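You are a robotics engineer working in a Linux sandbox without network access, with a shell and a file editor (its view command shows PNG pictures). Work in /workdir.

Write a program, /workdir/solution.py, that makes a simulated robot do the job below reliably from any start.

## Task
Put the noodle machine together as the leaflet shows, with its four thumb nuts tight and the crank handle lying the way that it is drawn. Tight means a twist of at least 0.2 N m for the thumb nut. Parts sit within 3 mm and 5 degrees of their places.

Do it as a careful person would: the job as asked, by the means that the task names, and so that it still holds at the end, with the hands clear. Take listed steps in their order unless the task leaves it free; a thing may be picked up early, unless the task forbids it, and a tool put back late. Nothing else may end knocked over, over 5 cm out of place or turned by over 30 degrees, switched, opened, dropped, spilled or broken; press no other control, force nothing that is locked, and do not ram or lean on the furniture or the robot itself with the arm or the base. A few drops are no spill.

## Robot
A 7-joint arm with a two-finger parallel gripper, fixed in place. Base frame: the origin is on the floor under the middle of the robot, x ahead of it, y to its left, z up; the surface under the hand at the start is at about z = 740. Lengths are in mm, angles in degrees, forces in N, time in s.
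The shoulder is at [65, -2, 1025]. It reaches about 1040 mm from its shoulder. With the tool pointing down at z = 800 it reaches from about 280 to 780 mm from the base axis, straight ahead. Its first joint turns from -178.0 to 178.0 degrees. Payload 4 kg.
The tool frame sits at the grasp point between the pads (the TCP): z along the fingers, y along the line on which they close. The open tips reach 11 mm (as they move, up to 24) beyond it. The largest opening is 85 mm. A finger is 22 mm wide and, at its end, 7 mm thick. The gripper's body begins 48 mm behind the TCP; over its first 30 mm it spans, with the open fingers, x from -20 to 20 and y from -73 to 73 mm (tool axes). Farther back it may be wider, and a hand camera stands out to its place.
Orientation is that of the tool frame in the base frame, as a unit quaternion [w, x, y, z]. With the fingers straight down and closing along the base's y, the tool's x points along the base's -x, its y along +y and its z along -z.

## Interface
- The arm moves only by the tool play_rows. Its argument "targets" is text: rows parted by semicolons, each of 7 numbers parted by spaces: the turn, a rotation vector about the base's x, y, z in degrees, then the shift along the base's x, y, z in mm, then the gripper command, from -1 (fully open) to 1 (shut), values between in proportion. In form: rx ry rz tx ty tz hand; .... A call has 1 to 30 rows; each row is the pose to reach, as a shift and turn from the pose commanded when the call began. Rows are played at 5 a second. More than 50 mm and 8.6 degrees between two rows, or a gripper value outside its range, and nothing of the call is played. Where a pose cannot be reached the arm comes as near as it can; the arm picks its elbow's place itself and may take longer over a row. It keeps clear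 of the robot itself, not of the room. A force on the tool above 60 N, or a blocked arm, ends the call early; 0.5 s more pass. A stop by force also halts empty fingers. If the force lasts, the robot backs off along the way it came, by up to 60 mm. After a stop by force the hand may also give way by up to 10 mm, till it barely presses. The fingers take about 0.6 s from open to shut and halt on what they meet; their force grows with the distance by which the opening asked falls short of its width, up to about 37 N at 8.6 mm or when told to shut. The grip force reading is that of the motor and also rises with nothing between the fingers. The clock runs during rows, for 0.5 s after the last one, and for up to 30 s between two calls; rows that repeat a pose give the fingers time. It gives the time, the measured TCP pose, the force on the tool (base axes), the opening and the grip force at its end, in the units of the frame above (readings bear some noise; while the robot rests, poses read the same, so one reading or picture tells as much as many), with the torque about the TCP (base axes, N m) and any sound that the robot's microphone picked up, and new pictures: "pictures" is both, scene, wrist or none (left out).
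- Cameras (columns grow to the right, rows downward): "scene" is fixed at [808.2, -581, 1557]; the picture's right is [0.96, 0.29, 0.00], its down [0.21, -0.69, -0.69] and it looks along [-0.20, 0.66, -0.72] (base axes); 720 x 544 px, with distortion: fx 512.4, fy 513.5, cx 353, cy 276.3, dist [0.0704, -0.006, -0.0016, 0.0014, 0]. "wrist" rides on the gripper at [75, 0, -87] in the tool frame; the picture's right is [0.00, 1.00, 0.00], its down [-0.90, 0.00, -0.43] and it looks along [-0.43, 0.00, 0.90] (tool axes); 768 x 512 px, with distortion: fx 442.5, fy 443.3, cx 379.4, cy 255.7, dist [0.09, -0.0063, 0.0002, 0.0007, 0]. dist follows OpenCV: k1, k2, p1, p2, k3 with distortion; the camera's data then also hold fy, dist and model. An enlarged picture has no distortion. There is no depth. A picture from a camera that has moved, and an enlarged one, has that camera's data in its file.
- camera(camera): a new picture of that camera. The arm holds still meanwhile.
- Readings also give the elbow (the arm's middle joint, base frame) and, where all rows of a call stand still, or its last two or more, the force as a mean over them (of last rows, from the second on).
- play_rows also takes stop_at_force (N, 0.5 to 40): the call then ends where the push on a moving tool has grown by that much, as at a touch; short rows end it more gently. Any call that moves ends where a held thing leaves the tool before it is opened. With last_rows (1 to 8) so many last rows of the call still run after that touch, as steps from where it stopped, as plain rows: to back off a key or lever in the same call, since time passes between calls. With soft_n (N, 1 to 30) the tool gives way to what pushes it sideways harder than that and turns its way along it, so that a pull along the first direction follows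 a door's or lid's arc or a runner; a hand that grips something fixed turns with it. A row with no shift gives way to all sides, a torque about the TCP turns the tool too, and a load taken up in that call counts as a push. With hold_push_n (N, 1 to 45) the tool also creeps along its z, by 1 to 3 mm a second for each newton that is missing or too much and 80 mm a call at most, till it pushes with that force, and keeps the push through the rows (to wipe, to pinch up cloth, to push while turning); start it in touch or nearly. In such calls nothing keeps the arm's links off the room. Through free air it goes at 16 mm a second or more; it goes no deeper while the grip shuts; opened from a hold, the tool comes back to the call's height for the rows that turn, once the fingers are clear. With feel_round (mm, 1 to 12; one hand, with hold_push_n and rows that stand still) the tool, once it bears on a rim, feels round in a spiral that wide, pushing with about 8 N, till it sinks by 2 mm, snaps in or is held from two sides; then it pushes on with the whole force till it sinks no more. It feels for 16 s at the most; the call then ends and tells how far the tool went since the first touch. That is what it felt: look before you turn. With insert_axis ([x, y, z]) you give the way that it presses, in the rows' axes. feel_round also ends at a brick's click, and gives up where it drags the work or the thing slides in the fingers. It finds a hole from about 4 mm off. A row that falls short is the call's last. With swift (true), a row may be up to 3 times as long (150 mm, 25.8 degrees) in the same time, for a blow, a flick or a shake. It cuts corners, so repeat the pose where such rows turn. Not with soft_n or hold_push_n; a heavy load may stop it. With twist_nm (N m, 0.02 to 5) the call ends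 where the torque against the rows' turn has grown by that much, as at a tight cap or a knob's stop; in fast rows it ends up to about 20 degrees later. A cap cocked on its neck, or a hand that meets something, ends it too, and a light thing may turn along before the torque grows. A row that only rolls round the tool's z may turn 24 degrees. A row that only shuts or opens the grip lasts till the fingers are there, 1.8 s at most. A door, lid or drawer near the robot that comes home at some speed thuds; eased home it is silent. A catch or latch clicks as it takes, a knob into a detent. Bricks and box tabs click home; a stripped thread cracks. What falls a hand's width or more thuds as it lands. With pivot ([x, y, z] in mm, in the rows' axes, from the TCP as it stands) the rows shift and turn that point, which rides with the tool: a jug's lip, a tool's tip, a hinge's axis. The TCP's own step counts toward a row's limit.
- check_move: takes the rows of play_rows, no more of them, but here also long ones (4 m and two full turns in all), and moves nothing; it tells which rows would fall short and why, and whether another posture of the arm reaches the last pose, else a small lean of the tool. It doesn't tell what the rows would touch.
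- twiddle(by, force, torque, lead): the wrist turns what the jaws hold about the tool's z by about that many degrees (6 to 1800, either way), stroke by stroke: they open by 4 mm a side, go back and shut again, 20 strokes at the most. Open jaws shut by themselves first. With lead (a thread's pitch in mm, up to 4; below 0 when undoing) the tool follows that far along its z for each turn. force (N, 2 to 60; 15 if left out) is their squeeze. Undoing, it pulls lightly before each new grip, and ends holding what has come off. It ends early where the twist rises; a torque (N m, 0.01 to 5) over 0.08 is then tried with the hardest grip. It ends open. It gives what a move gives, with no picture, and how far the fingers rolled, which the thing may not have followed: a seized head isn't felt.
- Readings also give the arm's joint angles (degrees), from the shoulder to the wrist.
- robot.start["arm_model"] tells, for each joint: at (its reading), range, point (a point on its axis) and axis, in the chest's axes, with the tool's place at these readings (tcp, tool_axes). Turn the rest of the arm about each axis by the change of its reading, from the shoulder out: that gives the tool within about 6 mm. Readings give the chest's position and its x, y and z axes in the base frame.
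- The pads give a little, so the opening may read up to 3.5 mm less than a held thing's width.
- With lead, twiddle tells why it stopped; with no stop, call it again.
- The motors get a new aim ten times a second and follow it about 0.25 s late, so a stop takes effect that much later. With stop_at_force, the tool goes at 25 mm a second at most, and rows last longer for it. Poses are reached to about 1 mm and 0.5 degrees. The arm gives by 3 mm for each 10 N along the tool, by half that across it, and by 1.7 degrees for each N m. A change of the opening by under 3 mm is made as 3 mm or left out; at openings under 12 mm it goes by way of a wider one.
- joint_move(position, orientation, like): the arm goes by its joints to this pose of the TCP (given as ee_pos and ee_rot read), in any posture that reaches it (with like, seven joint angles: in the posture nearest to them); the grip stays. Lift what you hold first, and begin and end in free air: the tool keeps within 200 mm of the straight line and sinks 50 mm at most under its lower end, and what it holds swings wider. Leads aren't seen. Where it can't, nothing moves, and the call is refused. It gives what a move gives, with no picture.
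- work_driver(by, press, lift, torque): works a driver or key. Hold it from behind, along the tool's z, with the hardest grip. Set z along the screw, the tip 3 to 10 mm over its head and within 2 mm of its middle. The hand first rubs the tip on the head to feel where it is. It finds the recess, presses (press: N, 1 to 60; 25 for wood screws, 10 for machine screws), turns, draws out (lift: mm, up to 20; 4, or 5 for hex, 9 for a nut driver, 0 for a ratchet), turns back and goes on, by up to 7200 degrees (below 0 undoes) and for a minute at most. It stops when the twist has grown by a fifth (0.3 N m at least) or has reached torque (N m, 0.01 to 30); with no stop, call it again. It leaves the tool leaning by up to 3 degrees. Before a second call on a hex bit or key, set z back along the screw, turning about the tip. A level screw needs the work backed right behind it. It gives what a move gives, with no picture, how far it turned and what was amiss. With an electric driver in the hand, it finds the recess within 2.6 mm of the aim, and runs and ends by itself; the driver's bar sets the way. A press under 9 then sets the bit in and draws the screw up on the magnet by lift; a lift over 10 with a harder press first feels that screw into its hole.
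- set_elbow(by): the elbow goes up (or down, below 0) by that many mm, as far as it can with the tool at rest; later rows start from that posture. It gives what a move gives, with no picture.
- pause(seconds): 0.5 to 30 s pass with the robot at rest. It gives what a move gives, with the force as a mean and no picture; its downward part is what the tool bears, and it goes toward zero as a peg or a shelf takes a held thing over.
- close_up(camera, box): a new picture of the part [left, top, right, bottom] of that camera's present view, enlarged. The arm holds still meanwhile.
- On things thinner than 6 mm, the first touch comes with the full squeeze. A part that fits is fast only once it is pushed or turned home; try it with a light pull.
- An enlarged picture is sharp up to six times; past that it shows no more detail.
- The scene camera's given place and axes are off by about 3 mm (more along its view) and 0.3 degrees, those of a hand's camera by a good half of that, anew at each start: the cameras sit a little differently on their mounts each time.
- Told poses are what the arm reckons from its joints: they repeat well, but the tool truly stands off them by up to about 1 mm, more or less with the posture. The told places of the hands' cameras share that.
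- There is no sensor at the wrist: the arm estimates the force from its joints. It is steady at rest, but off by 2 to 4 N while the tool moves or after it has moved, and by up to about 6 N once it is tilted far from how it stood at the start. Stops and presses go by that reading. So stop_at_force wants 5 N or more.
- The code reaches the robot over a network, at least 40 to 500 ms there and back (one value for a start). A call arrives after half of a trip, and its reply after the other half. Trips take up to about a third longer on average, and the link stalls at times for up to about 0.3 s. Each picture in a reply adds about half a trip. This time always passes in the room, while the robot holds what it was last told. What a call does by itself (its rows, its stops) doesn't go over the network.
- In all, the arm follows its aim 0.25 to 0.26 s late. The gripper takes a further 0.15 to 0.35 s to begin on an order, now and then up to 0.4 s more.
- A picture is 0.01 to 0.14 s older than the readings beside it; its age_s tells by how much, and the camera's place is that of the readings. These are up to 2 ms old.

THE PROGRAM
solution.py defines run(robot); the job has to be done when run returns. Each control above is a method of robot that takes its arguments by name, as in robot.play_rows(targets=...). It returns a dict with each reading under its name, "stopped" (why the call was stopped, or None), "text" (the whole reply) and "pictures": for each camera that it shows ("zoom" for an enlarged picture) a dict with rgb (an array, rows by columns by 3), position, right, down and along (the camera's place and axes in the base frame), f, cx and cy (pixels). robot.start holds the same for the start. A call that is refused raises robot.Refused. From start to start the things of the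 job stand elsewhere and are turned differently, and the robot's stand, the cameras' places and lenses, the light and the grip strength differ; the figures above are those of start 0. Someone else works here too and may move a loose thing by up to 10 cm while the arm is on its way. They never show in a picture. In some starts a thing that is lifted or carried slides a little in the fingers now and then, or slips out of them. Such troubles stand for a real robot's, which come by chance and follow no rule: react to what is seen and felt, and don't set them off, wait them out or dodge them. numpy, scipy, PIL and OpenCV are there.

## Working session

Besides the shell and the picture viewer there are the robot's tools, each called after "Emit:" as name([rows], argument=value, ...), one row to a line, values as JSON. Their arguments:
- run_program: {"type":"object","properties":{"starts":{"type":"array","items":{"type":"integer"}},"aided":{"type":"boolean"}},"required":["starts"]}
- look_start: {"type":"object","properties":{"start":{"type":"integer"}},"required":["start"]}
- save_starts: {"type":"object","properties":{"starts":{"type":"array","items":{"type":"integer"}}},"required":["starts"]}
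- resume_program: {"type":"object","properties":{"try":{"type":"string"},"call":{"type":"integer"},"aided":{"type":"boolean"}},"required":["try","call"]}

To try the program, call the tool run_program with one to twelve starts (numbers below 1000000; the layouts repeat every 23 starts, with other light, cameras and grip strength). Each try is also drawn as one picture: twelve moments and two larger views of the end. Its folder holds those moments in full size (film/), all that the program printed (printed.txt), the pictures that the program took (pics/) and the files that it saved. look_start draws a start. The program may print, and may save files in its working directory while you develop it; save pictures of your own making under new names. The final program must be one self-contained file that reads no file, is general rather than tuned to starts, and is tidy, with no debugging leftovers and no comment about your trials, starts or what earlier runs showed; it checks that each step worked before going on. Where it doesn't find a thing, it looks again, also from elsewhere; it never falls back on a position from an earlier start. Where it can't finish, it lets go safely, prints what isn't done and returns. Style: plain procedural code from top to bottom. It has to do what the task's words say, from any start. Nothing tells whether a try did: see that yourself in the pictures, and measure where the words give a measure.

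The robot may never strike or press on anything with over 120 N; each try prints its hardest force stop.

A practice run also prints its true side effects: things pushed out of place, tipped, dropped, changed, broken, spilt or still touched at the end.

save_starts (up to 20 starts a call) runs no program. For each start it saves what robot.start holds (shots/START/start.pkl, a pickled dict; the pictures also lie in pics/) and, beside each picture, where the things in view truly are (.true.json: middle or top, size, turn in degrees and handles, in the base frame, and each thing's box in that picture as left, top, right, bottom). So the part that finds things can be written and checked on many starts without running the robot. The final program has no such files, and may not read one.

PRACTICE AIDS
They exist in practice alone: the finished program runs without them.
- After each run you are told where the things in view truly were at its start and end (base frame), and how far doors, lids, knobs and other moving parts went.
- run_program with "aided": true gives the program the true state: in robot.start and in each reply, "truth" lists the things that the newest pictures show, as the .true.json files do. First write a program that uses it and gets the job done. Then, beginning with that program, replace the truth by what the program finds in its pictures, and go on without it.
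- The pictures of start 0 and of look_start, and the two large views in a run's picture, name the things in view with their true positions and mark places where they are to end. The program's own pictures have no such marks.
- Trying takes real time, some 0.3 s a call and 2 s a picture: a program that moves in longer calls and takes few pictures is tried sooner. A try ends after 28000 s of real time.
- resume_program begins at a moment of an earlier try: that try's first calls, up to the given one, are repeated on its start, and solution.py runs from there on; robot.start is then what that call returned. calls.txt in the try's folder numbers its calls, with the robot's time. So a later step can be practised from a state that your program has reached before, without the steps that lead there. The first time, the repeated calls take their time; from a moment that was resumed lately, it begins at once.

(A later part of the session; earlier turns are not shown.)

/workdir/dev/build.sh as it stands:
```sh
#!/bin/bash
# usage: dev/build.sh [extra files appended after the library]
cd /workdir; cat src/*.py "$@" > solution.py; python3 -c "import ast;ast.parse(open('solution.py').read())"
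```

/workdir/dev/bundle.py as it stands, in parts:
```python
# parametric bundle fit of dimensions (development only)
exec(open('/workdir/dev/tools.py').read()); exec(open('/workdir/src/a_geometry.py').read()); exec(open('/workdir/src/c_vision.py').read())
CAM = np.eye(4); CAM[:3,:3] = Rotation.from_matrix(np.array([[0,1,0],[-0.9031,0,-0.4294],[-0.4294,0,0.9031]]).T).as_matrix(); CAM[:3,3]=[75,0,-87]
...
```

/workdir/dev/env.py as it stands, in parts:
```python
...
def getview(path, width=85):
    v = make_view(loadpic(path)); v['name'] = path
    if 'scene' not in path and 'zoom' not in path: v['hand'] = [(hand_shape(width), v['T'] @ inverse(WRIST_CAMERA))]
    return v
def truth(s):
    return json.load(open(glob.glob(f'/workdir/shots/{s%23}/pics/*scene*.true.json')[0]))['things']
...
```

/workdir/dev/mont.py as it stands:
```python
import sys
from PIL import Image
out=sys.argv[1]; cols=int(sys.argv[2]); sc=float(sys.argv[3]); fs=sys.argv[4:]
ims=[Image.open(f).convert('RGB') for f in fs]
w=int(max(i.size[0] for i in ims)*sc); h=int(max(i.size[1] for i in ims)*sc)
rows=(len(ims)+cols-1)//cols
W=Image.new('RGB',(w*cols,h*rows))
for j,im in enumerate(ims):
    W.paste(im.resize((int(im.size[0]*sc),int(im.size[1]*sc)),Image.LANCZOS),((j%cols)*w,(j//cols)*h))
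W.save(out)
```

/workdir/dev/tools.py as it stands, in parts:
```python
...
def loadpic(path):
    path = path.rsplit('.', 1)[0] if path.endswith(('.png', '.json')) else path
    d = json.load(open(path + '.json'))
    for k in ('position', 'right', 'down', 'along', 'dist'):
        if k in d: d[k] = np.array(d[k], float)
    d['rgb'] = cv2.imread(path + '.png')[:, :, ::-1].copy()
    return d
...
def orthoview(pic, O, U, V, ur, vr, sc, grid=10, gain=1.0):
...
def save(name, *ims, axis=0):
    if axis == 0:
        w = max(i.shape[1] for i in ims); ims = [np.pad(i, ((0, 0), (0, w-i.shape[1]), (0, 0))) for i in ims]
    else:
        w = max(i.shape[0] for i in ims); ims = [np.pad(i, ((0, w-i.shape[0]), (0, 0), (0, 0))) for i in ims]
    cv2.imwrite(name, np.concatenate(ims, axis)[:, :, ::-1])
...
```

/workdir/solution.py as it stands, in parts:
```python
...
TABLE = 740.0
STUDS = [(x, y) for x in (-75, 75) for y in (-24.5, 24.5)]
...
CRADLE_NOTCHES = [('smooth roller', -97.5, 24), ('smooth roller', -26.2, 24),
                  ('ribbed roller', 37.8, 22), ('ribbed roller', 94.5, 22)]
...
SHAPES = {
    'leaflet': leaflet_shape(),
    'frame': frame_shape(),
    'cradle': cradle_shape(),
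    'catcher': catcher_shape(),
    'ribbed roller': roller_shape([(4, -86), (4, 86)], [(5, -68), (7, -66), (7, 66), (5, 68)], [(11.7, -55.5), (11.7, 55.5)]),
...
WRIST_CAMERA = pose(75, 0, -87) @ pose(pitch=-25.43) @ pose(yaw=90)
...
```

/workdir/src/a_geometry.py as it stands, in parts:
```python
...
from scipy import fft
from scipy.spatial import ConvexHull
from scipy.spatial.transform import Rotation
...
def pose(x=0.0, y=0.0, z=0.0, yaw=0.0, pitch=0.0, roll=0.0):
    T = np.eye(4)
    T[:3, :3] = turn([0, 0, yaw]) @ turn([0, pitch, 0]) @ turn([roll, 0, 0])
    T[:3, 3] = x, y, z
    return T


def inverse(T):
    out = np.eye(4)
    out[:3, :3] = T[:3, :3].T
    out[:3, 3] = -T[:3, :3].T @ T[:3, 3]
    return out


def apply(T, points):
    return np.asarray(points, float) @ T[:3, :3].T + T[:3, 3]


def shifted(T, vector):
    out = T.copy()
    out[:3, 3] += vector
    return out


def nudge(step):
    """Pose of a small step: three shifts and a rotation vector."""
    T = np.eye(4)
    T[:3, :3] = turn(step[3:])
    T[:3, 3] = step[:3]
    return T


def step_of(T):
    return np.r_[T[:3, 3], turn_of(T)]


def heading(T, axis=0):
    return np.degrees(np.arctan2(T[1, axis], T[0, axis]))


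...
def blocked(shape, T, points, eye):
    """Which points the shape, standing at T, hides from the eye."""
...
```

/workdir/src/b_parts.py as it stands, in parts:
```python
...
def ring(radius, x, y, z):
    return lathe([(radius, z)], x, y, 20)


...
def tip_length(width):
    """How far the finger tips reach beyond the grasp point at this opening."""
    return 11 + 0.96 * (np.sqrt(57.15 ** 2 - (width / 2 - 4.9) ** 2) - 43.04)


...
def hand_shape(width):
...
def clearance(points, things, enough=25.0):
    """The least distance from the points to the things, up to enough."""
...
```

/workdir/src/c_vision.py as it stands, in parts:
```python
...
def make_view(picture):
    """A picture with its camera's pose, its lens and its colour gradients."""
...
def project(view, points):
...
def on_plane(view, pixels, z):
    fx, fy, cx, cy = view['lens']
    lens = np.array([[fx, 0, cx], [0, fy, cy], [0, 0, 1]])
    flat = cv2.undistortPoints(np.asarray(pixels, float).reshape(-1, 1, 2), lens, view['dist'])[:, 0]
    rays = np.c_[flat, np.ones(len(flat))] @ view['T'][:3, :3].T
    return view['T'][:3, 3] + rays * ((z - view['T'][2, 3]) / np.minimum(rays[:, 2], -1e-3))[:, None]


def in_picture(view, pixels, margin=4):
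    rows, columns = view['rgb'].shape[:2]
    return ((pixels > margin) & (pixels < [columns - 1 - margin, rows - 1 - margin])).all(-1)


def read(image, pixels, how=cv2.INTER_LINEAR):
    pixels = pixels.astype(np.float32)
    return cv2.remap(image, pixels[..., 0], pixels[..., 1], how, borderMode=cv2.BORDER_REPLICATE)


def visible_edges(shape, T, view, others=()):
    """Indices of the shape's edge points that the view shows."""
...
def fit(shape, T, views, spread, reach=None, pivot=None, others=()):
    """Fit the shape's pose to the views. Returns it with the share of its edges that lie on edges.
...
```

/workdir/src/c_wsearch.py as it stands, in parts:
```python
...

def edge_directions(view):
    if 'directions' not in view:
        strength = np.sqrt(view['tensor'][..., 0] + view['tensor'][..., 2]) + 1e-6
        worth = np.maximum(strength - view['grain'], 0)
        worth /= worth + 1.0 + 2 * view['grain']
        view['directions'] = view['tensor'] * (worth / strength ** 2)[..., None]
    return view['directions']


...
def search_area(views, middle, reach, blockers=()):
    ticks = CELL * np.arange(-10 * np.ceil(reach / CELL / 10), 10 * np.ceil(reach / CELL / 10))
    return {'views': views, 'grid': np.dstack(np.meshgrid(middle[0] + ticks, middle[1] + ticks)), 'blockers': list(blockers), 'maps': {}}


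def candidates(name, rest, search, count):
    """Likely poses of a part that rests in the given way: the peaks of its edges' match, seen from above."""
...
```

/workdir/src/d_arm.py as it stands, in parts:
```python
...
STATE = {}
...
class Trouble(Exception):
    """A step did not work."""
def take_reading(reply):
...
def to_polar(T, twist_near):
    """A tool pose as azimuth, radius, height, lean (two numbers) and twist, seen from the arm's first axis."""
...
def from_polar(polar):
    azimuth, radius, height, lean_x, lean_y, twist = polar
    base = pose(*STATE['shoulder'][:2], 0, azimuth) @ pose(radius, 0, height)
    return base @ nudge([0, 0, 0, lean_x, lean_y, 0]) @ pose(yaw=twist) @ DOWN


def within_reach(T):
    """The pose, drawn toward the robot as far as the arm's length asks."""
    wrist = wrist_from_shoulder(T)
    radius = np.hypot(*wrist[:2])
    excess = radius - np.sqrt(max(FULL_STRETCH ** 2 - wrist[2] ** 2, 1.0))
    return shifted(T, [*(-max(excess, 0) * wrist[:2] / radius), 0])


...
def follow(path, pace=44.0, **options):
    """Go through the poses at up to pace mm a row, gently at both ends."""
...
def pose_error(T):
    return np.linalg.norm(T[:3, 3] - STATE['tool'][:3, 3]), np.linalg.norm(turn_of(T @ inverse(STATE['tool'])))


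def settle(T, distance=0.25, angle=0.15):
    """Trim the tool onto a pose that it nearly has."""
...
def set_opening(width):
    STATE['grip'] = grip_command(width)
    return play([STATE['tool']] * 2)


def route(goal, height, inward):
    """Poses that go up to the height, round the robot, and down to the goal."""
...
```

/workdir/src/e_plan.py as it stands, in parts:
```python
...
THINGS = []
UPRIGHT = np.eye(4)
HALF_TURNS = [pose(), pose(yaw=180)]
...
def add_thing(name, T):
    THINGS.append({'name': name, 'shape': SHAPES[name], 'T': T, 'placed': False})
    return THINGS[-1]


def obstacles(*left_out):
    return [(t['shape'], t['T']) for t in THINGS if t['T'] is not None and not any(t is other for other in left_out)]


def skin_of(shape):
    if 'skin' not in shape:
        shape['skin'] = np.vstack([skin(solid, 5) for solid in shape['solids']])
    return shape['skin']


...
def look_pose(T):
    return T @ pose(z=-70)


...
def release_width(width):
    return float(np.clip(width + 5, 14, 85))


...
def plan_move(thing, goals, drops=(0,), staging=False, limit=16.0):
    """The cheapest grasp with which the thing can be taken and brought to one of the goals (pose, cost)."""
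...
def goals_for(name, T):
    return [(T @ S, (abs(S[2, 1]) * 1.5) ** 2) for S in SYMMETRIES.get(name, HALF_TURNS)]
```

```bash
cd /workdir && cat > /tmp/t2.py <<'E'
exec(open('/workdir/dev/env.py').read())
ims=[]
for s in range(23):
    scene=getview(glob.glob(f'shots/{s}/pics/*scene.png')[0])
    th=truth(s); Ft=[t for t in th if 'frame' in t['name']][0]; F=Ft['centre']
    ringp=np.vstack([ring(r,F[0],F[1],TABLE) for r in (170,190,210)])
    table=np.median(read(scene['rgb'],project(scene,ringp)[None])[0],axis=0)
    rel=np.log((scene['rgb']+3)/(table+3)); warm=rel[...,0]-rel[...,2]
    paper=((rel[...,1]>-0.35)&(warm>0.05)&(warm<0.4)&(rel[...,0]-rel[...,1]<0.17)).astype(np.uint8)
    paper=cv2.morphologyEx(cv2.morphologyEx(paper,cv2.MORPH_OPEN,np.ones((3,3))),cv2.MORPH_CLOSE,np.ones((21,21)))
    paper=cv2.dilate(cv2.morphologyEx(paper,cv2.MORPH_OPEN,np.ones((31,31))),np.ones((11,11)))
    edge_directions(scene); scene['directions']*=paper[...,None]
    vs=[scene]
    c=[fit(SHAPES['leaflet'],T,vs,[40,8,3,0.3,0.3,3],[50,6,0,0,0,2]) for T in candidates('leaflet',pose(),search_area(vs,F,560),5)]
    k=int(np.argmax([x[1] for x in c])); T,f=c[k]
    print(s,'r',k,'%.2f'%f,np.round(T[:2,3]-F[:2]),round(heading(T)),end=' | ')
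    im=(scene['rgb']*(0.3+0.7*paper[...,None])).astype(np.uint8)
    q=project(scene,apply(T,[(-210,0,0),(210,0,0),(210,148.5,257),(-210,148.5,257)]))
    cv2.polylines(im,[q.astype(np.int32)],True,(255,0,255),3); ims.append(cv2.resize(im,None,fx=.3,fy=.3,interpolation=cv2.INTER_AREA))
ims.append(ims[0]*0)
save('/tmp/m.png',*[np.hstack(ims[i:i+6]) for i in range(0,24,6)])
E
python3 /tmp/t2.py
```

```text
0 r 0 0.33 [267. -57.] -46 | 1 r 0 0.46 [241. -27.] -46 | 2 r 0 0.45 [297. -52.] -46 | 3 r 0 0.38 [273. -66.] -46 | 4 r 0 0.41 [230. -15.] -50 | 5 r 0 0.42 [291. -36.] -46 | 6 r 0 0.38 [311. -99.] -46 | 7 r 2 0.42 [233.   5.] -44 | 8 r 0 0.46 [233. -24.] -44 | 9 r 0 0.44 [262. -27.] -45 | 10 r 0 0.47 [297. -70.] -45 | 11 r 0 0.39 [273. -25.] -44 | 12 r 0 0.44 [278. -56.] -45 | 13 r 0 0.46 [287. -26.] -40 | 14 r 0 0.47 [267. -67.] -45 | 15 r 0 0.48 [272. -34.] -43 | 16 r 0 0.43 [286. -65.] -46 | 17 r 0 0.43 [232. -20.] -45 | 18 r 0 0.45 [266.  -9.] -44 | 19 r 1 0.43 [256. -16.] -44 | 20 r 0 0.40 [ 323. -107.] -44 | 21 r 0 0.35 [267. -74.] -45 | 22 r 0 0.38 [ 151. -249.] -87 | 
```

View /tmp/m.png

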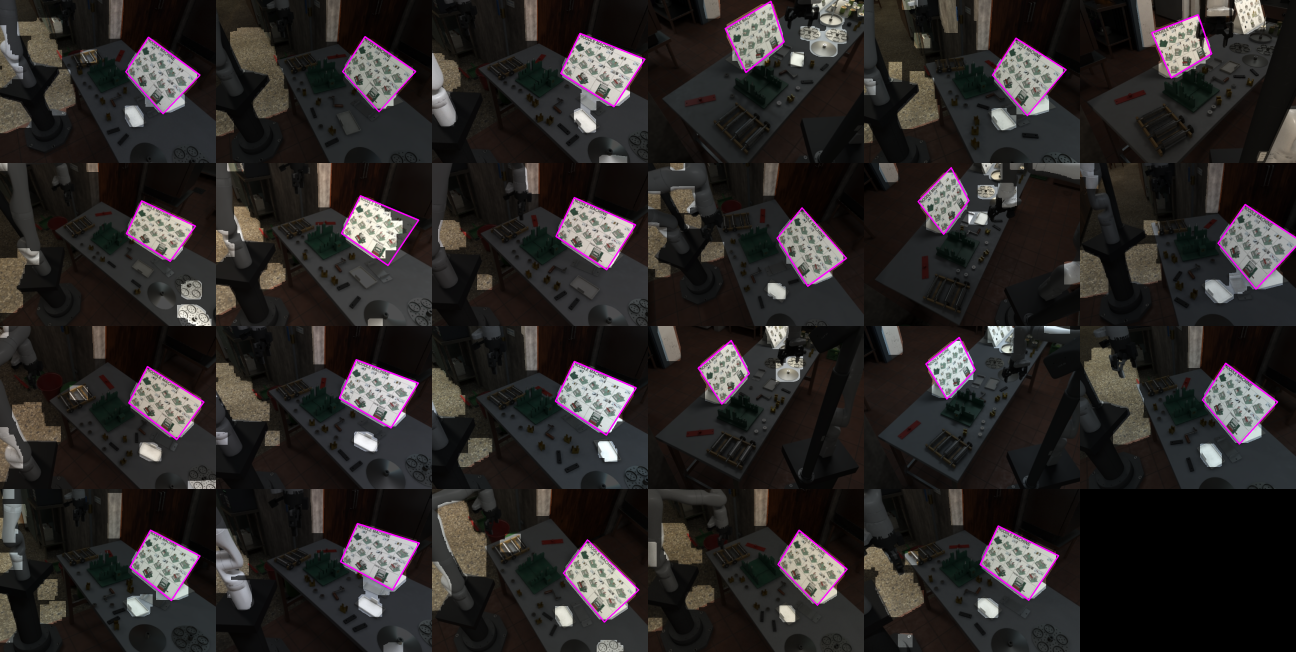

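```bash
cd /workdir && cat > src/f_survey.py <<'E'


# ---------------------------------------------------------------- moving about and looking

PART_COUNTS = {'catcher': 1, 'finger guard': 1, 'feed chute': 1, 'crank handle': 1, 'clamp bar': 2, 'bearing block': 4, 'thumb nut': 4}
OVERVIEW = [(36, 400, 22), (0, 420, 22), (-34, 480, 22), (-30, 700, 32), (0, 680, 28), (28, 680, 32)]
OVERHEAD = 1070.0


def named(name):
    return [thing for thing in THINGS if thing['name'] == name]


def carried_points():
    points, held = hand_shape(STATE['width'])['skin'][::5], STATE['held']
    return points if held is None else np.vstack([points, apply(STATE['in hand'], skin_of(held['shape'])[::2])])


def travel(goal):
    """Go to a pose by the lowest way that keeps the hand and its load well clear of everything."""
    points, things = carried_points(), obstacles(STATE['held'])
    low = max(STATE['tool'][2, 3], goal[2, 3])
    for rise, inward in ((0, 0), (25, 0), (50, 0), (80, 0), (110, 0), (80, 70), (150, 0), (150, 80), (220, 60), (300, 100)):
        height = min(low + rise, max(low, 1150))
        path = route(goal, height, inward)
        swept = [apply(T, points) for T in path if T[2, 3] > height - 0.1]
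        if all(p[:, 2].min() > TABLE + 30 and clearance(p, things, 20) >= 20 for p in swept):
            break
    reply = follow(path)
    note('travel rise %d' % rise, reply['stopped'], np.round(pose_error(goal), 1), np.round(reply['joint angles']))
    if abs(reply['joint angles'][2]) > 15 and not reply['stopped']:
        take_reading(STATE['robot'].set_elbow(by=300))
        note('  elbow', np.round(pose_error(goal), 1), np.round(STATE['reply']['joint angles']))
    if reply['stopped'] or pose_error(goal)[0] > 8:
        raise Trouble('the arm was stopped on its way')


def look():
    view = make_view(STATE['robot'].camera(camera='wrist')['pictures']['wrist'])
    view.update(T=view['told'] @ STATE['camera error'], hand=[(hand_shape(STATE['width']), STATE['tool'])])
    return view


def look_from(T):
    travel(T)
    return look()


def aimed_at(point, distance, twist=0.0, lean=0.0):
    """The tool pose whose camera has the point in the middle of its picture."""
    azimuth, radius = to_polar(pose(*point), 0)[:2]
    T = from_polar([azimuth, radius, point[2], 0, -lean, twist])
    return within_reach(T @ WRIST_CAMERA @ pose(*-apply(inverse(WRIST_CAMERA), [0, 0, 0]) * 0) @ inverse(WRIST_CAMERA)
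                        @ pose(*-apply(WRIST_CAMERA, [0, -0.12 * distance, distance])))


def level(T):
    """Axes at T that are turned only about the upright."""
    return pose(*T[:3, 3], heading(T, 0 if abs(T[2, 0]) < 0.7 else 1))


def refit(name, T, views, others, reach=5.0):
    turning = 0 if name == 'thumb nut' else min(8.0, 150 * reach / SHAPES[name]['radius'] / 2)
    return fit(SHAPES[name], T, views, ON_TABLE, [reach, reach, 0, 0, 0, turning], level(T), others)


def overlaps(name, T, things):
    """Whether a part at T would lie in or under one of the things."""
    points = apply(T, SHAPES[name]['points'][::4])
    return any(blocked(shape, place, points, T[:3, 3] + [0, 0, 5000]).mean() > 0.15 for shape, place in things)


def matches(name, search, count, rest=UPRIGHT, left_out=None):
    """Fitted poses of the part that lie clear of the known things, the best first."""
    things, found = obstacles(left_out), []
    for T in candidates(name, rest, search, count):
        if not overlaps(name, T, things):
            found.append(refit(name, T, search['views'], search['blockers']))
    return sorted(found, key=lambda match: -match[1])


def green_spot(scene):
    red, green, blue = np.moveaxis(scene['rgb'], 2, 0)
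    mask = ((green > 1.35 * red) & (green > 1.08 * blue) & (green > 25) & (blue > 0.9 * red)).astype(np.uint8)
    count, _, stats, middles = cv2.connectedComponentsWithStats(cv2.morphologyEx(mask, cv2.MORPH_CLOSE, np.ones((5, 5))))
    if count > 1 and stats[1:, cv2.CC_STAT_AREA].max() > 1000:
        return on_plane(scene, middles[1 + np.argmax(stats[1:, cv2.CC_STAT_AREA])], TABLE + 35)[0]
    return None


def find_leaflet(scene, middle, views):
    """The leaflet is paler and warmer than the table round the frame."""
    around = np.vstack([ring(radius, *middle[:2], TABLE) for radius in (170, 190, 210)])
    tint = np.log((scene['rgb'] + 3) / (np.median(read(scene['rgb'], project(scene, around)[None])[0], axis=0) + 3))
    warmth = tint[..., 0] - tint[..., 2]
    paper = ((tint[..., 1] > -0.35) & (warmth > 0.035) & (warmth < 0.4) & (tint[..., 0] - tint[..., 1] < 0.17)).astype(np.uint8)
    for operation, size in ((cv2.MORPH_OPEN, 3), (cv2.MORPH_CLOSE, 21), (cv2.MORPH_OPEN, 31), (cv2.MORPH_DILATE, 11)):
        paper = cv2.morphologyEx(paper, operation, np.ones((size, size)))
    search = search_area([dict(scene, directions=edge_directions(scene) * paper[..., None])], middle, 560)
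    found = []
    for T in candidates('leaflet', UPRIGHT, search, 6):
        T, score = fit(SHAPES['leaflet'], T, [scene], [40, 8, 3, 0.3, 0.3, 3], [50, 6, 0, 0, 0, 2])
        T, more = fit(SHAPES['leaflet'], pose(*T[:2, 3], TABLE, heading(T)), views, ON_TABLE, [16, 12, 0, 0, 0, 2])
        found.append((T, score + more))
    T, score = max(found, key=lambda match: match[1])
    note('leaflet', np.round(T[:3, 3]), round(heading(T)), np.round([f[1] for f in found], 2))
    return T if score > 0.5 else None


def calibrate(frame, views):
    """Find how the wrist camera sits on its mount from the frame as it shows from several sides."""
    seen = []
    for view in views:
        T, score = fit(frame['shape'], frame['T'], [view], [5, 5, 5, 2, 2, 2], [4, 4, 0, 0, 0, 1])
        if score > 0.3 and len(visible_edges(frame['shape'], T, view)) > 500:
            seen.append((view['told'], inverse(view['T']) @ T))

    def misfit(x):
        T = frame['T'] @ nudge(x[6:])
        errors = [step_of(inverse(T) @ told @ nudge(x[:6]) @ relative) / [0.5, 0.5, 0.5, 0.1, 0.1, 0.1] for told, relative in seen]
        return np.concatenate(errors + [x[:6] / [1.2, 1.2, 1.2, 0.15, 0.15, 0.15], [(T[2, 3] - TABLE) / 0.4], T[2, :2] / 0.0005])

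    x = least_squares(misfit, np.zeros(12), loss='soft_l1').x
    note('calibration', len(seen), np.round(x, 2), np.round(misfit(x), 1))
    STATE['camera error'], frame['T'] = nudge(x[:6]), frame['T'] @ nudge(x[6:])
    for view in views:
        view['T'] = view['told'] @ STATE['camera error']


def add_rollers(cradle, views):
    for name, y, z in CRADLE_NOTCHES:
        tries = [fit(SHAPES[name], cradle['T'] @ pose(0, y, z) @ S, views, [5, 0.2, 0.2, 0.01, 0.05, 0.05], [7, 0, 0, 0, 0, 0],
                     others=obstacles()) for S in HALF_TURNS]
        note(name, [(np.round((inverse(cradle['T']) @ T)[:3, 3], 1), round(s, 2)) for T, s in tries])
        add_thing(name, max(tries, key=lambda match: match[1])[0])


def survey(scene):
    """Look the table over and list the frame, the leaflet and the parts."""
    middle = green_spot(scene)
    azimuth = to_polar(STATE['tool'] if middle is None else pose(*middle), 0)[0]
    views = [look_from(from_polar([azimuth + side, radius, OVERHEAD, 0, -lean, 0])) for side, radius, lean in OVERVIEW]
    T, score = matches('frame', search_area(views, middle, 300), 3)[0]
    note('frame', np.round(T[:3, 3], 1), round(heading(T), 1), round(score, 2))
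    frame = add_thing('frame', T)
    leaflet = find_leaflet(scene, middle, views)
    if leaflet is not None:
        add_thing('leaflet', leaflet)
    views += [look_from(aimed_at(apply(T, [10, -10, 50]), 370, twist)) for twist in (100, 0, -100)]
    calibrate(frame, views)
    search = search_area(views, middle, 640, obstacles())
    T, score = matches('cradle', search, 4)[0]
    note('cradle', np.round(T[:3, 3], 1), round(heading(T), 1), round(score, 2))
    add_rollers(add_thing('cradle', T), views)
    for name, count in PART_COUNTS.items():
        found = matches(name, search, 2 * count + 2)
        note(name, [(*np.round(T[:2, 3]).astype(int).tolist(), round(heading(T)), round(float(s), 2)) for T, s in found])
        for T, score in found:
            if len(named(name)) < count and score > 0.3 and not overlaps(name, T, obstacles()):
                add_thing(name, T)
E
python3 - <<'E'
p='/workdir/src/f_survey.py'; s=open(p).read()
s=s.replace("""    return within_reach(T @ WRIST_CAMERA @ pose(*-apply(inverse(WRIST_CAMERA), [0, 0, 0]) * 0) @ inverse(WRIST_CAMERA)
                        @ pose(*-apply(WRIST_CAMERA, [0, -0.12 * distance, distance])))""","""    return within_reach(T @ pose(*-apply(WRIST_CAMERA, [0, -0.12 * distance, distance])))""")
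open(p,'w').write(s)
p='/workdir/src/a_geometry.py'; s=open(p).read()
s=s.replace("from scipy.spatial import ConvexHull","from scipy.optimize import least_squares\nfrom scipy.spatial import ConvexHull")
open(p,'w').write(s)
E
cat > src/g_handle.py <<'E'


# ---------------------------------------------------------------- taking and setting down

DROPS = (0, 3, 6, 10, 15)
# How far above its place a part still hangs free of the machine.
ENTRY = {'catcher': 8, 'ribbed roller': 30, 'smooth roller': 19, 'clamp bar': 22, 'thumb nut': 12, 'finger guard': 12, 'feed chute': 12}


def holding(width):
    return max(0.8, width - 4.2) < STATE['width'] < width + 2.0


def feel_to(T, force=10.0):
    """Move gently to a pose; tells whether the hand met something on the way."""
    return bool(follow([T], 5.0, stop_at_force=force)['stopped'])


def raise_hand(height, pace=25.0):
    return follow([within_reach(shifted(STATE['tool'], [0, 0, h])) for h in np.linspace(0, height, 5)[1:]], pace)


def sight(thing):
    """Fit a loose thing to a new picture; tells whether it is there."""
    view = look()
    T, score = refit(thing['name'], thing['T'], [view], obstacles(thing), 6.0)
    if 'roller' in thing['name']:
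        cradle = named('cradle')[0]
        was = cradle['T']
        cradle['T'], more = refit('cradle', was, [view], obstacles(cradle), 4.0)
        note('  cradle', np.round(step_of(inverse(was) @ cradle['T']), 1), round(more, 2), 'free fit', np.round(step_of(inverse(thing['T']) @ T), 1), round(score, 2))
        for roller in THINGS:
            if 'roller' in roller['name'] and not roller['placed']:
                roller['T'] = cradle['T'] @ inverse(was) @ roller['T']
        T, score = fit(thing['shape'], thing['T'], [view], [5, 0.02, 0.02, 0.01, 0.01, 0.01], [5, 0, 0, 0, 0, 0], others=obstacles(thing))
    note('  sight', thing['name'], np.round(step_of(inverse(thing['T']) @ T), 1), round(score, 2))
    if score < 0.2:
        return False
    thing['T'] = T
    return True


def take(thing, plan):
    T = thing['T'] @ plan['G']
    set_opening(plan['opening'])
    follow([shifted(T, [0, 0, 45]), shifted(T, [0, 0, 20])], 20.0)
    met = feel_to(T)
    note('  down', met, np.round(step_of(inverse(T) @ STATE['tool']), 1))
    if met:
        raise Trouble('the fingers met something')
    settle(T)
    before = STATE['tool']
    reply = set_opening(0)
    note('  closed', reply['grip_width'], reply['gripper_force'], np.round(step_of(inverse(before) @ STATE['tool']), 1), reply['force'])
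    if not holding(plan['width']):
        raise Trouble('the fingers missed the ' + thing['name'])
    STATE.update({'held': thing, 'in hand': inverse(plan['G'])})
    reply = raise_hand(40)
    note('  lifted', reply['grip_width'], reply['force'], reply['wrist_torque'], reply['stopped'])
    if not holding(plan['width']):
        raise Trouble('the %s slipped out' % thing['name'])


def sight_load(view, width):
    thing, tool = STATE['held'], STATE['tool']
    pads = tool @ pose(z=tip_length(width) - 6)
    turning = 3 if thing['name'] == 'finger guard' else 0.5
    T, score = fit(thing['shape'], tool @ STATE['in hand'], [view], [2, 0.5, 2, turning, 3, turning], [5, 0, 5, 0, 6, 0], pads, obstacles(thing))
    note('  load', np.round(step_of(inverse(pads) @ T @ inverse(tool @ STATE['in hand']) @ pads), 1), round(score, 2))
    if score > 0.2:
        STATE['in hand'] = inverse(tool) @ T


def sight_frame(view):
    frame, held = named('frame')[0], STATE['held']
    others = obstacles(frame, held) + ([] if held is None else [(held['shape'], STATE['tool'] @ STATE['in hand'])])
    T, score = fit(frame['shape'], frame['T'], [view], [2, 2, 1, 0.02, 0.02, 1], [3, 3, 0, 0, 0, 1], others=others)
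    note('  frame', np.round(step_of(inverse(frame['T']) @ T), 2), round(score, 2))
    if score < 0.25:
        raise Trouble('the frame is not where it was')
    move = T @ inverse(frame['T'])
    for thing in THINGS:
        if thing is frame or thing['placed']:
            thing['T'] = move @ thing['T']


def line_up(seat, offset, width):
    """Hold the part at the offset from its seat (both in the frame's axes), as the camera sees the two."""
    frame = named('frame')[0]
    for _ in range(3):
        view = look()
        sight_load(view, width)
        sight_frame(view)
        T = frame['T'] @ shifted(seat, offset) @ inverse(STATE['in hand'])
        off, turned = pose_error(T)
        settle(T)
        if off < 1.5 and turned < 1:
            break
    return frame['T'] @ seat @ inverse(STATE['in hand'])


def let_go(width):
    thing = STATE['held']
    thing['T'] = STATE['tool'] @ STATE['in hand']
    set_opening(release_width(width))
    STATE['held'] = None


def fit_part(name, place):
    frame = named('frame')[0]
    options = [(plan_move(t, goals_for(name, frame['T'] @ pose(*place)), DROPS), t) for t in named(name) if not t['placed']]
    plan, thing = min(options, key=lambda o: o[0]['total'] if o[0] else np.inf)
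    note('STEP', name, place, 'cost %.1f lean %d drop %d opening %d' % (plan['total'], plan['lean'], plan['drop'], plan['opening']), 't=%.0f' % STATE['reply']['time'])
    seat = inverse(frame['T']) @ plan['goal']
    STATE['grip'] = -1.0
    travel(look_pose(thing['T'] @ plan['G']))
    if not sight(thing):
        raise Trouble('not there')
    take(thing, plan)
    entry = ENTRY.get(name, 111 - place[2])
    hover = np.array([-24.0 * -1, 0, 0]) if name == 'crank handle' else np.array([0, 0, entry])
    way = hover / np.linalg.norm(hover)
    travel(frame['T'] @ shifted(seat, hover + 10 * way) @ plan['G'])
    T = line_up(seat, hover + 5 * way, plan['width'])
    way = frame['T'][:3, :3] @ way
    met = feel_to(shifted(T, way * (plan['drop'] or -1.5)), 10)
    note('  placed', met, np.round(frame['T'][:3, :3].T @ (STATE['tool'][:3, 3] - T[:3, 3]), 1), STATE['reply']['force'], STATE['reply']['text'][-150:] if met else '')
    if name == 'thumb nut':
        for _ in range(6):
            reply = take_reading(STATE['robot'].twiddle(by=1800, force=20, torque=0.35, lead=1.0))
            note('  twiddle', np.round(frame['T'][:3, :3].T @ (STATE['tool'][:3, 3] - T[:3, 3]), 1), reply['text'])
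            if reply['stopped']:
                break
    let_go(plan['width'])
    thing.update(T=frame['T'] @ seat, placed=True)
    raise_hand(60 + plan['drop'] * 0)
    view = look()
    sight_frame(view)
    T, score = fit(thing['shape'], thing['T'], [view], [2, 2, 2, 1, 1, 1], [2, 2, 4, 0, 0, 0], others=obstacles(thing))
    note('  check', np.round(step_of(inverse(thing['T']) @ T), 1), round(score, 2))
E
cat > src/h_job.py <<'E'


# ---------------------------------------------------------------- the job

STEPS = ([('catcher', (0, -79.5, 14)), ('ribbed roller', (0, -83, 48)), ('ribbed roller', (0, -57, 48))]
         + [('bearing block', (x, 0, 32)) for x in (-75, 75)] + [('smooth roller', (0.4, 0, 58))]
         + [('bearing block', (x, 0, 71)) for x in (-75, 75)] + [('smooth roller', (0.4, 0, 97))]
         + [('clamp bar', (x, 0, 111)) for x in (-75, 75)] + [('thumb nut', (x, y, 121)) for x, y in STUDS]
         + [('finger guard', (0, -100, 74)), ('feed chute', (0, 72, 70)), ('crank handle', (128, 0, 49))])


def note(*words):
    print(*words)


def run(robot):
    STATE.update({'robot': robot, 'grip': -1.0, 'held': None, 'camera error': np.eye(4),
                  'shoulder': np.array(robot.start['chest position']) + [60, 0, 0]})
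    take_reading(robot.start)
    survey(make_view(robot.start['pictures']['scene']))
    for name, place in STEPS:
        fit_part(name, place)
E
sed -i 's/^ROLLS = .*/ROLLS = [pose(roll=a) for a in (0, 15, -15, 30, -30, 38, -38, 45, -45)]/' src/e_plan.py
dev/build.sh
```

```text
(no output)
```

Emit:
run_program(starts=[0])

```text
start 0: the program crashed; ended at 136 s after 78 calls; force stops 0; side effects: none; picture: runs/009_start0/film.png
truly, at the start (base frame, mm): noodle machine frame middle [579.0, 223.0, 806.0], turned -44.0 degrees; bearing block middle [364.0, 197.0, 759.0], turned -43.0 degrees; bearing block middle [614.0, -15.0, 759.0], turned -134.0 degrees; bearing block middle [733.0, 114.0, 759.0], turned 13.0 degrees; bearing block middle [683.0, -116.0, 759.0], turned -151.0 degrees; smooth roller middle [290.0, 309.0, 764.0], turned 43.0 degrees; ribbed roller middle [388.0, 401.0, 762.0], turned -138.0 degrees; clamp bar middle [731.0, -183.0, 745.0], turned -54.0 degrees; smooth roller middle [342.0, 356.0, 764.0], turned 43.0 degrees; ribbed roller middle [429.0, 439.0, 762.0], turned -138.0 degrees; clamp bar middle [794.0, -214.0, 745.0], turned -28.0 degrees; noodle catcher middle [824.0, -57.0, 758.0], turned -51.0 degrees; finger guard middle [607.0, 511.0, 752.0], turned 87.0 degrees; feed chute middle [881.0, 42.0, 752.0], turned -48.0 degrees; crank handle middle [694.0, 32.0, 749.0], turned -50.0 degrees; thumb nut middle [240.0, 258.0, 747.0], turned -57.0 degrees
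truly, at the end (base frame, mm): noodle machine frame middle [579.0, 223.0, 806.0], turned -44.0 degrees; bearing block middle [364.0, 197.0, 759.0], turned -43.0 degrees; bearing block middle [614.0, -15.0, 759.0], turned -134.0 degrees; bearing block middle [733.0, 114.0, 759.0], turned 13.0 degrees; bearing block middle [683.0, -116.0, 759.0], turned -151.0 degrees; smooth roller middle [290.0, 309.0, 764.0], turned 43.0 degrees; ribbed roller middle [517.0, 183.0, 788.0], turned -134.0 degrees; clamp bar middle [731.0, -183.0, 745.0], turned -54.0 degrees; smooth roller middle [342.0, 356.0, 764.0], turned 43.0 degrees; ribbed roller middle [429.0, 439.0, 762.0], turned -138.0 degrees; clamp bar middle [794.0, -214.0, 745.0], turned -28.0 degrees; noodle catcher middle [519.0, 185.0, 772.0], turned -44.0 degrees; finger guard middle [607.0, 511.0, 752.0], turned 87.0 degrees; feed chute middle [881.0, 42.0, 752.0], turned -48.0 degrees; crank handle middle [694.0, 32.0, 749.0], turned -50.0 degrees; thumb nut middle [240.0, 258.0, 747.0], turned -57.0 degrees
-0.4 -0.   0.1  0.1] 0.76
  down False [-0.3  0.5  0.4  0.1 -0.2 -0.1]
  closed 4.9 34.3 [ 0.1 -0.5 -0.8  0.   0.   0. ] [-1.4, 1.8, -1.0]
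  lifted 4.9 [-1.8, 2.3, -1.0] [-0.45, -0.2, -0.29] None
travel rise 150 None [0.9 0.2] [ 48.  37.  24. 110.   2.  31. -74.]
  elbow [0.8 0.2] [ 41.  36.  14. 109.  14.  32. -85.]
  load [ 0.2  0.4 -0.3 -0.2 -0.1  0. ] 0.57
  frame [-0.12 -0.1  -0.03 -0.02 -0.01 -0.02] 0.59
  load [-0.1 -0.3 -0.1  0.2  0.1 -0.1] 0.56
  frame [ 0.06  0.15 -0.21 -0.02 -0.01 -0.04] 0.61
  placed False [ 0.1 -0.1 -0.6] [-1.2, 2.8, 2.4] 
  frame [ 0.1   0.18 -0.43  0.01  0.01  0.07] 0.48
  check [ 2.1 -0.5 -0.5  0.2  0.1 -0.1] 0.67
STEP ribbed roller (0, -83, 48) cost 0.0 lean 0 drop 0 opening 43 t=86
travel rise 50 None [0.5 0.3] [ 53.  39.   4.  88.  -3.  52. -96.]
  cradle [-0.   0.3 -0.2 -0.  -0.   0. ] 0.61 free fit [-0.2  0.5 -0.7  0.  -0.  -0. ] 0.24
  sight ribbed roller [ 0.9  0.  -0.   0.   0.   0. ] 0.21
  down False [ 0.4 -0.4  0.1  0.1  0.2  0. ]
  closed 23.9 37.6 [ 0.1 -0.4 -0.1  0.   0.   0. ] [-0.9, 2.8, -1.8]
  lifted 23.9 [0.1, 2.2, -6.1] [-0.43, 0.16, -0.48] None
travel rise 80 None [1.2 0.2] [ 25.  37.   5.  94.  -4.  49. -63.]
  load [-2.3  0.3 -0.7  0.1  3.1 -0. ] 0.36
  frame [-0.01 -0.25  0.36 -0.    0.01 -0.04] 0.52
  load [-1.1 -0.  -2.5 -0.  -4.2  0.1] 0.46
  frame [ 0.06  0.15  0.12 -0.   -0.   -0.03] 0.53
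  load [ 0.3 -0.1  0.2 -0.   0.4 -0. ] 0.43
  frame [-0.13 -0.04  0.04  0.    0.01  0.02] 0.53
  placed True [0.1 0.5 2.9] [-1.0, 1.8, -2.1] 
stopped in row 10: the force on the tool changed by as much as was asked; the commanded pose now lies on the row's line, as far along as the tool got
  frame [-0.11 -0.01 -0.1  -0.01  0.   -0.  ] 0.54
  check [-0.8  0.2 -2.8 -0.1 -0.6  0.2] 0.3
STEP ribbed roller (0, -57, 48) cost 4.3 lean 0 drop 10 opening 43 t=119
travel rise 80 None [0.7 0.3] [ 53.  46.   6.  75.  -5.  60. -95.]
  cradle [-0.2 -0.1  0.2 -0.  -0.   0. ] 0.65 free fit [-1.3 -6.2 -0.2 -0.   0.  -1.8] 0.21
  sight ribbed roller [ 2.1  0.   0.   0.   0.  -0. ] 0.16
Traceback (most recent call last):
  File "solution.py", line 1138, in run
    fit_part(name, place)
    ~~~~~~~~^^^^^^^^^^^^^
  File "solution.py", line 1094, in fit_part
    raise Trouble('not there')
<run_path>.Trouble: not there
```

```bash
cd /workdir; head -n 32 runs/009_start0/printed.txt | cut -c1-260; ls runs/009_start0/pics/*.png | tr '\n' ' ' | sed 's#runs/009_start0/pics/##g'; head -n 5 runs/009_start0/calls.txt | cut -c1-200; python3 dev/mont.py /tmp/m.png 3 0.8 $(ls runs/009_start0/pics/*wrist.png | tail -n 9)
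```

```text
travel rise 0 None [0.5 0.4] [ 64.  -3.   6. 109.   0.  51.  -0.]
travel rise 0 None [0.7 0.4] [ 44.  -0.  22. 106.  -0.  52.   1.]
  elbow [0.8 0.4] [ 44.  -0.  22. 106.  -0.  52.   1.]
travel rise 0 None [0.5 0.2] [ 26.  10.  45.  98. -11.  53.  11.]
  elbow [0.6 0.2] [ 26.  10.  45.  98. -11.  53.  10.]
travel rise 0 None [1.  0.2] [ 11.  35.  38.  67. -30.  53.  19.]
  elbow [0.7 0.2] [  7.  34.  28.  67. -23.  51.  15.]
travel rise 0 None [0.6 0.4] [ 32.  32.  19.  65. -14.  56.   8.]
  elbow [0.4 0.4] [ 32.  32.  19.  65. -14.  56.   8.]
travel rise 0 None [1.  0.3] [56. 29. 11. 72. -9. 47.  6.]
frame [575.4 241.7 738.7] -44.4 0.46
leaflet [846. 161. 742.] -47 [0.81 0.15 0.22 0.21 0.19 0.28]
travel rise 0 None [1.2 0.4] [27. 35. -2. 56.  1. 89. 95.]
travel rise 0 None [1.  0.4] [ 29.  45.  18.  38. -13.  98.   6.]
  elbow [0.7 0.4] [ 29.  45.  18.  38. -13.  98.   6.]
travel rise 0 None [0.5 0.2] [ 37.  38.  39.  56. -23.  92. -81.]
  elbow [0.6 0.2] [ 34.  37.  33.  56. -20.  91. -83.]
calibration 7 [-0.68  0.5  -0.24 -0.1  -0.08 -0.16 -1.82 -0.37  1.22  0.11 -0.02  0.19] [-0.1 -0.8 -0.  -2.9 -0.5 -0.6 -0.  -0.9 -0.9 -2.5 -0.6  0.2 -2.1  0.9
 -3.7  0.7  2.1  1.3  0.9  0.7  2.4  1.   1.4 -0.1 -0.1  0.1  0.1 -0.3
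  1.1 -0.6  0.6  0.5  0.1  0.7 -0.5 -0.   0.  -0.7  0.1 -2.3 -1.4  0.2
 -0.6  0.4 -0.2 -0.6 -0.5 -1.1 -0.3 -0.1 -0.4]
cradle [356.6 373.5 741. ] -48.3 0.52
smooth roller [(array([  1.2, -92.3,  23.6]), np.float64(0.34)), (array([ -1.5, -92.3,  23.7]), np.float64(0.27))]
smooth roller [(array([  1. , -23.2,  23.5]), np.float64(0.29)), (array([ -1.8, -23.3,  23.7]), np.float64(0.22))]
ribbed roller [(array([ 0.6, 41.2, 21.7]), np.float64(0.24)), (array([ 0.6, 41.2, 21.7]), np.float64(0.24))]
ribbed roller [(array([-0.8, 96.6, 21.8]), np.float64(0.23)), (array([-0.8, 96.6, 21.8]), np.float64(0.23))]
catcher [(824, -58, -51, 0.54), (876, 64, 133, 0.26), (893, 45, 132, 0.24)]
finger guard [(607, 511, 87, 0.67), (606, 494, 87, 0.42), (610, 584, 87, 0.35), (675, 680, 135, 0.31)]
feed chute [(881, 42, 132, 0.5), (901, 19, 132, 0.35), (857, 68, 132, 0.25)]
crank handle [(704, 70, -50, 0.44)]
clamp bar [(731, -183, 125, 0.65), (794, -214, 152, 0.62), (832, 95, 132, 0.29)]
bearing block [(364, 197, 137, 0.55), (733, 114, 14, 0.53), (683, -116, 29, 0.51), (614, -16, 46, 0.48), (675, -102, 33, 0.24), (217, 369, 38, 0.19), (996, -418, 33, 0.16), (930, -279, 43, 0.12), (212, 555, 25, 0.09)]
000_scene.png 000_wrist.png 002_wrist.png 006_wrist.png 009_wrist.png 013_wrist.png 017_wrist.png 019_wrist.png 022_wrist.png 025_wrist.png 030_wrist.png 034_wrist.png 048_wrist.png 052_wrist.png 061_wrist.png 063_wrist.png 076_wrist.png 080_wrist.png 085_wrist.png 093_wrist.png 096_wrist.png 1 4.3 s play_rows
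2 4.5 s camera
3 7.0 s play_rows
4 8.1 s set_elbow
5 8.3 s camera
```

View /tmp/m.png

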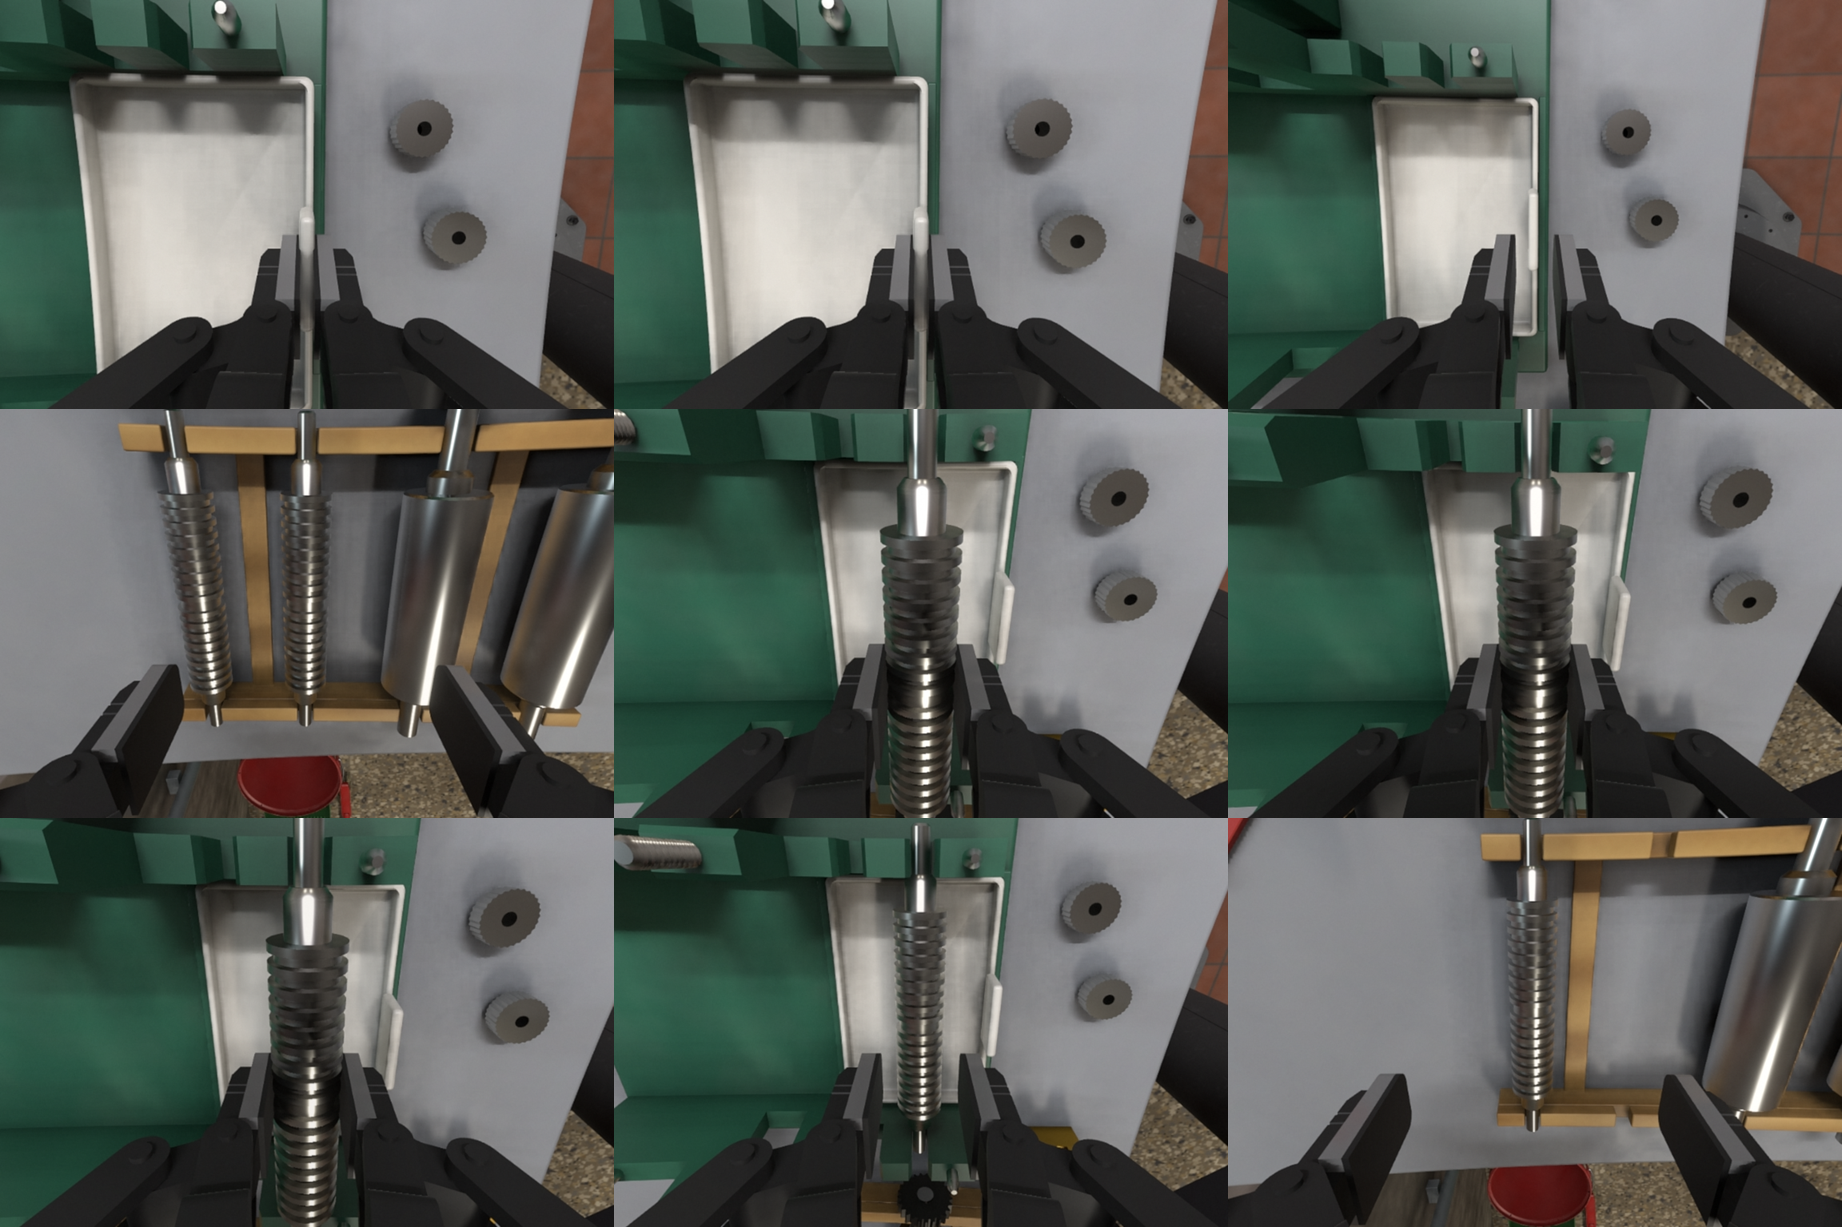

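```bash
cd /workdir && cat > /tmp/t4.py <<'E'
exec(open('/workdir/dev/env.py').read())
C=pose(356.6,373.5,740.5,-48.3)
he=nudge([-0.68,0.5,-0.24,-0.1,-0.08,-0.16])
res=[]
for p in sorted(glob.glob('runs/006_start0/pics/*.png')):
    if 'scene' in p: continue
    v=getview(p); e=apply(inverse(C),v['T'][:3,3])
    q=apply(C,[(-90,69,22),(90,69,22)])
    if in_picture(v,project(v,q)).all(): res.append((np.linalg.norm(e-[0,69,22])/v['lens'][0],p,np.round(e)))
res.sort(key=lambda r:r[0]); print(*res[:6],sep='\n')
ims=[]
for _,p,e in res[:2]:
    pic=loadpic(p)
    ims.append(orthoview(pic,C[:3,3]+[0,0,22],C[:3,0],C[:3,1],(-95,95),(24,114),8,grid=10))
save('/tmp/m.png',*ims)
E
python3 /tmp/t4.py
```

```text
(np.float64(0.47478308683548653), 'runs/006_start0/pics/068_zoom.png', array([ -1., 209., 225.]))
(np.float64(0.555699024133684), 'runs/006_start0/pics/067_wrist.png', array([ -0., 209., 224.]))
(np.float64(0.5682699214959391), 'runs/006_start0/pics/062_zoom.png', array([-203.,    3.,  224.]))
(np.float64(0.5683655346277328), 'runs/006_start0/pics/050_zoom.png', array([  0.,   3., 309.]))
(np.float64(0.5716593312593138), 'runs/006_start0/pics/056_zoom.png', array([206.,   4., 224.]))
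(np.float64(0.6520239174471326), 'runs/006_start0/pics/074_zoom.png', array([   3., -202.,  224.]))
```

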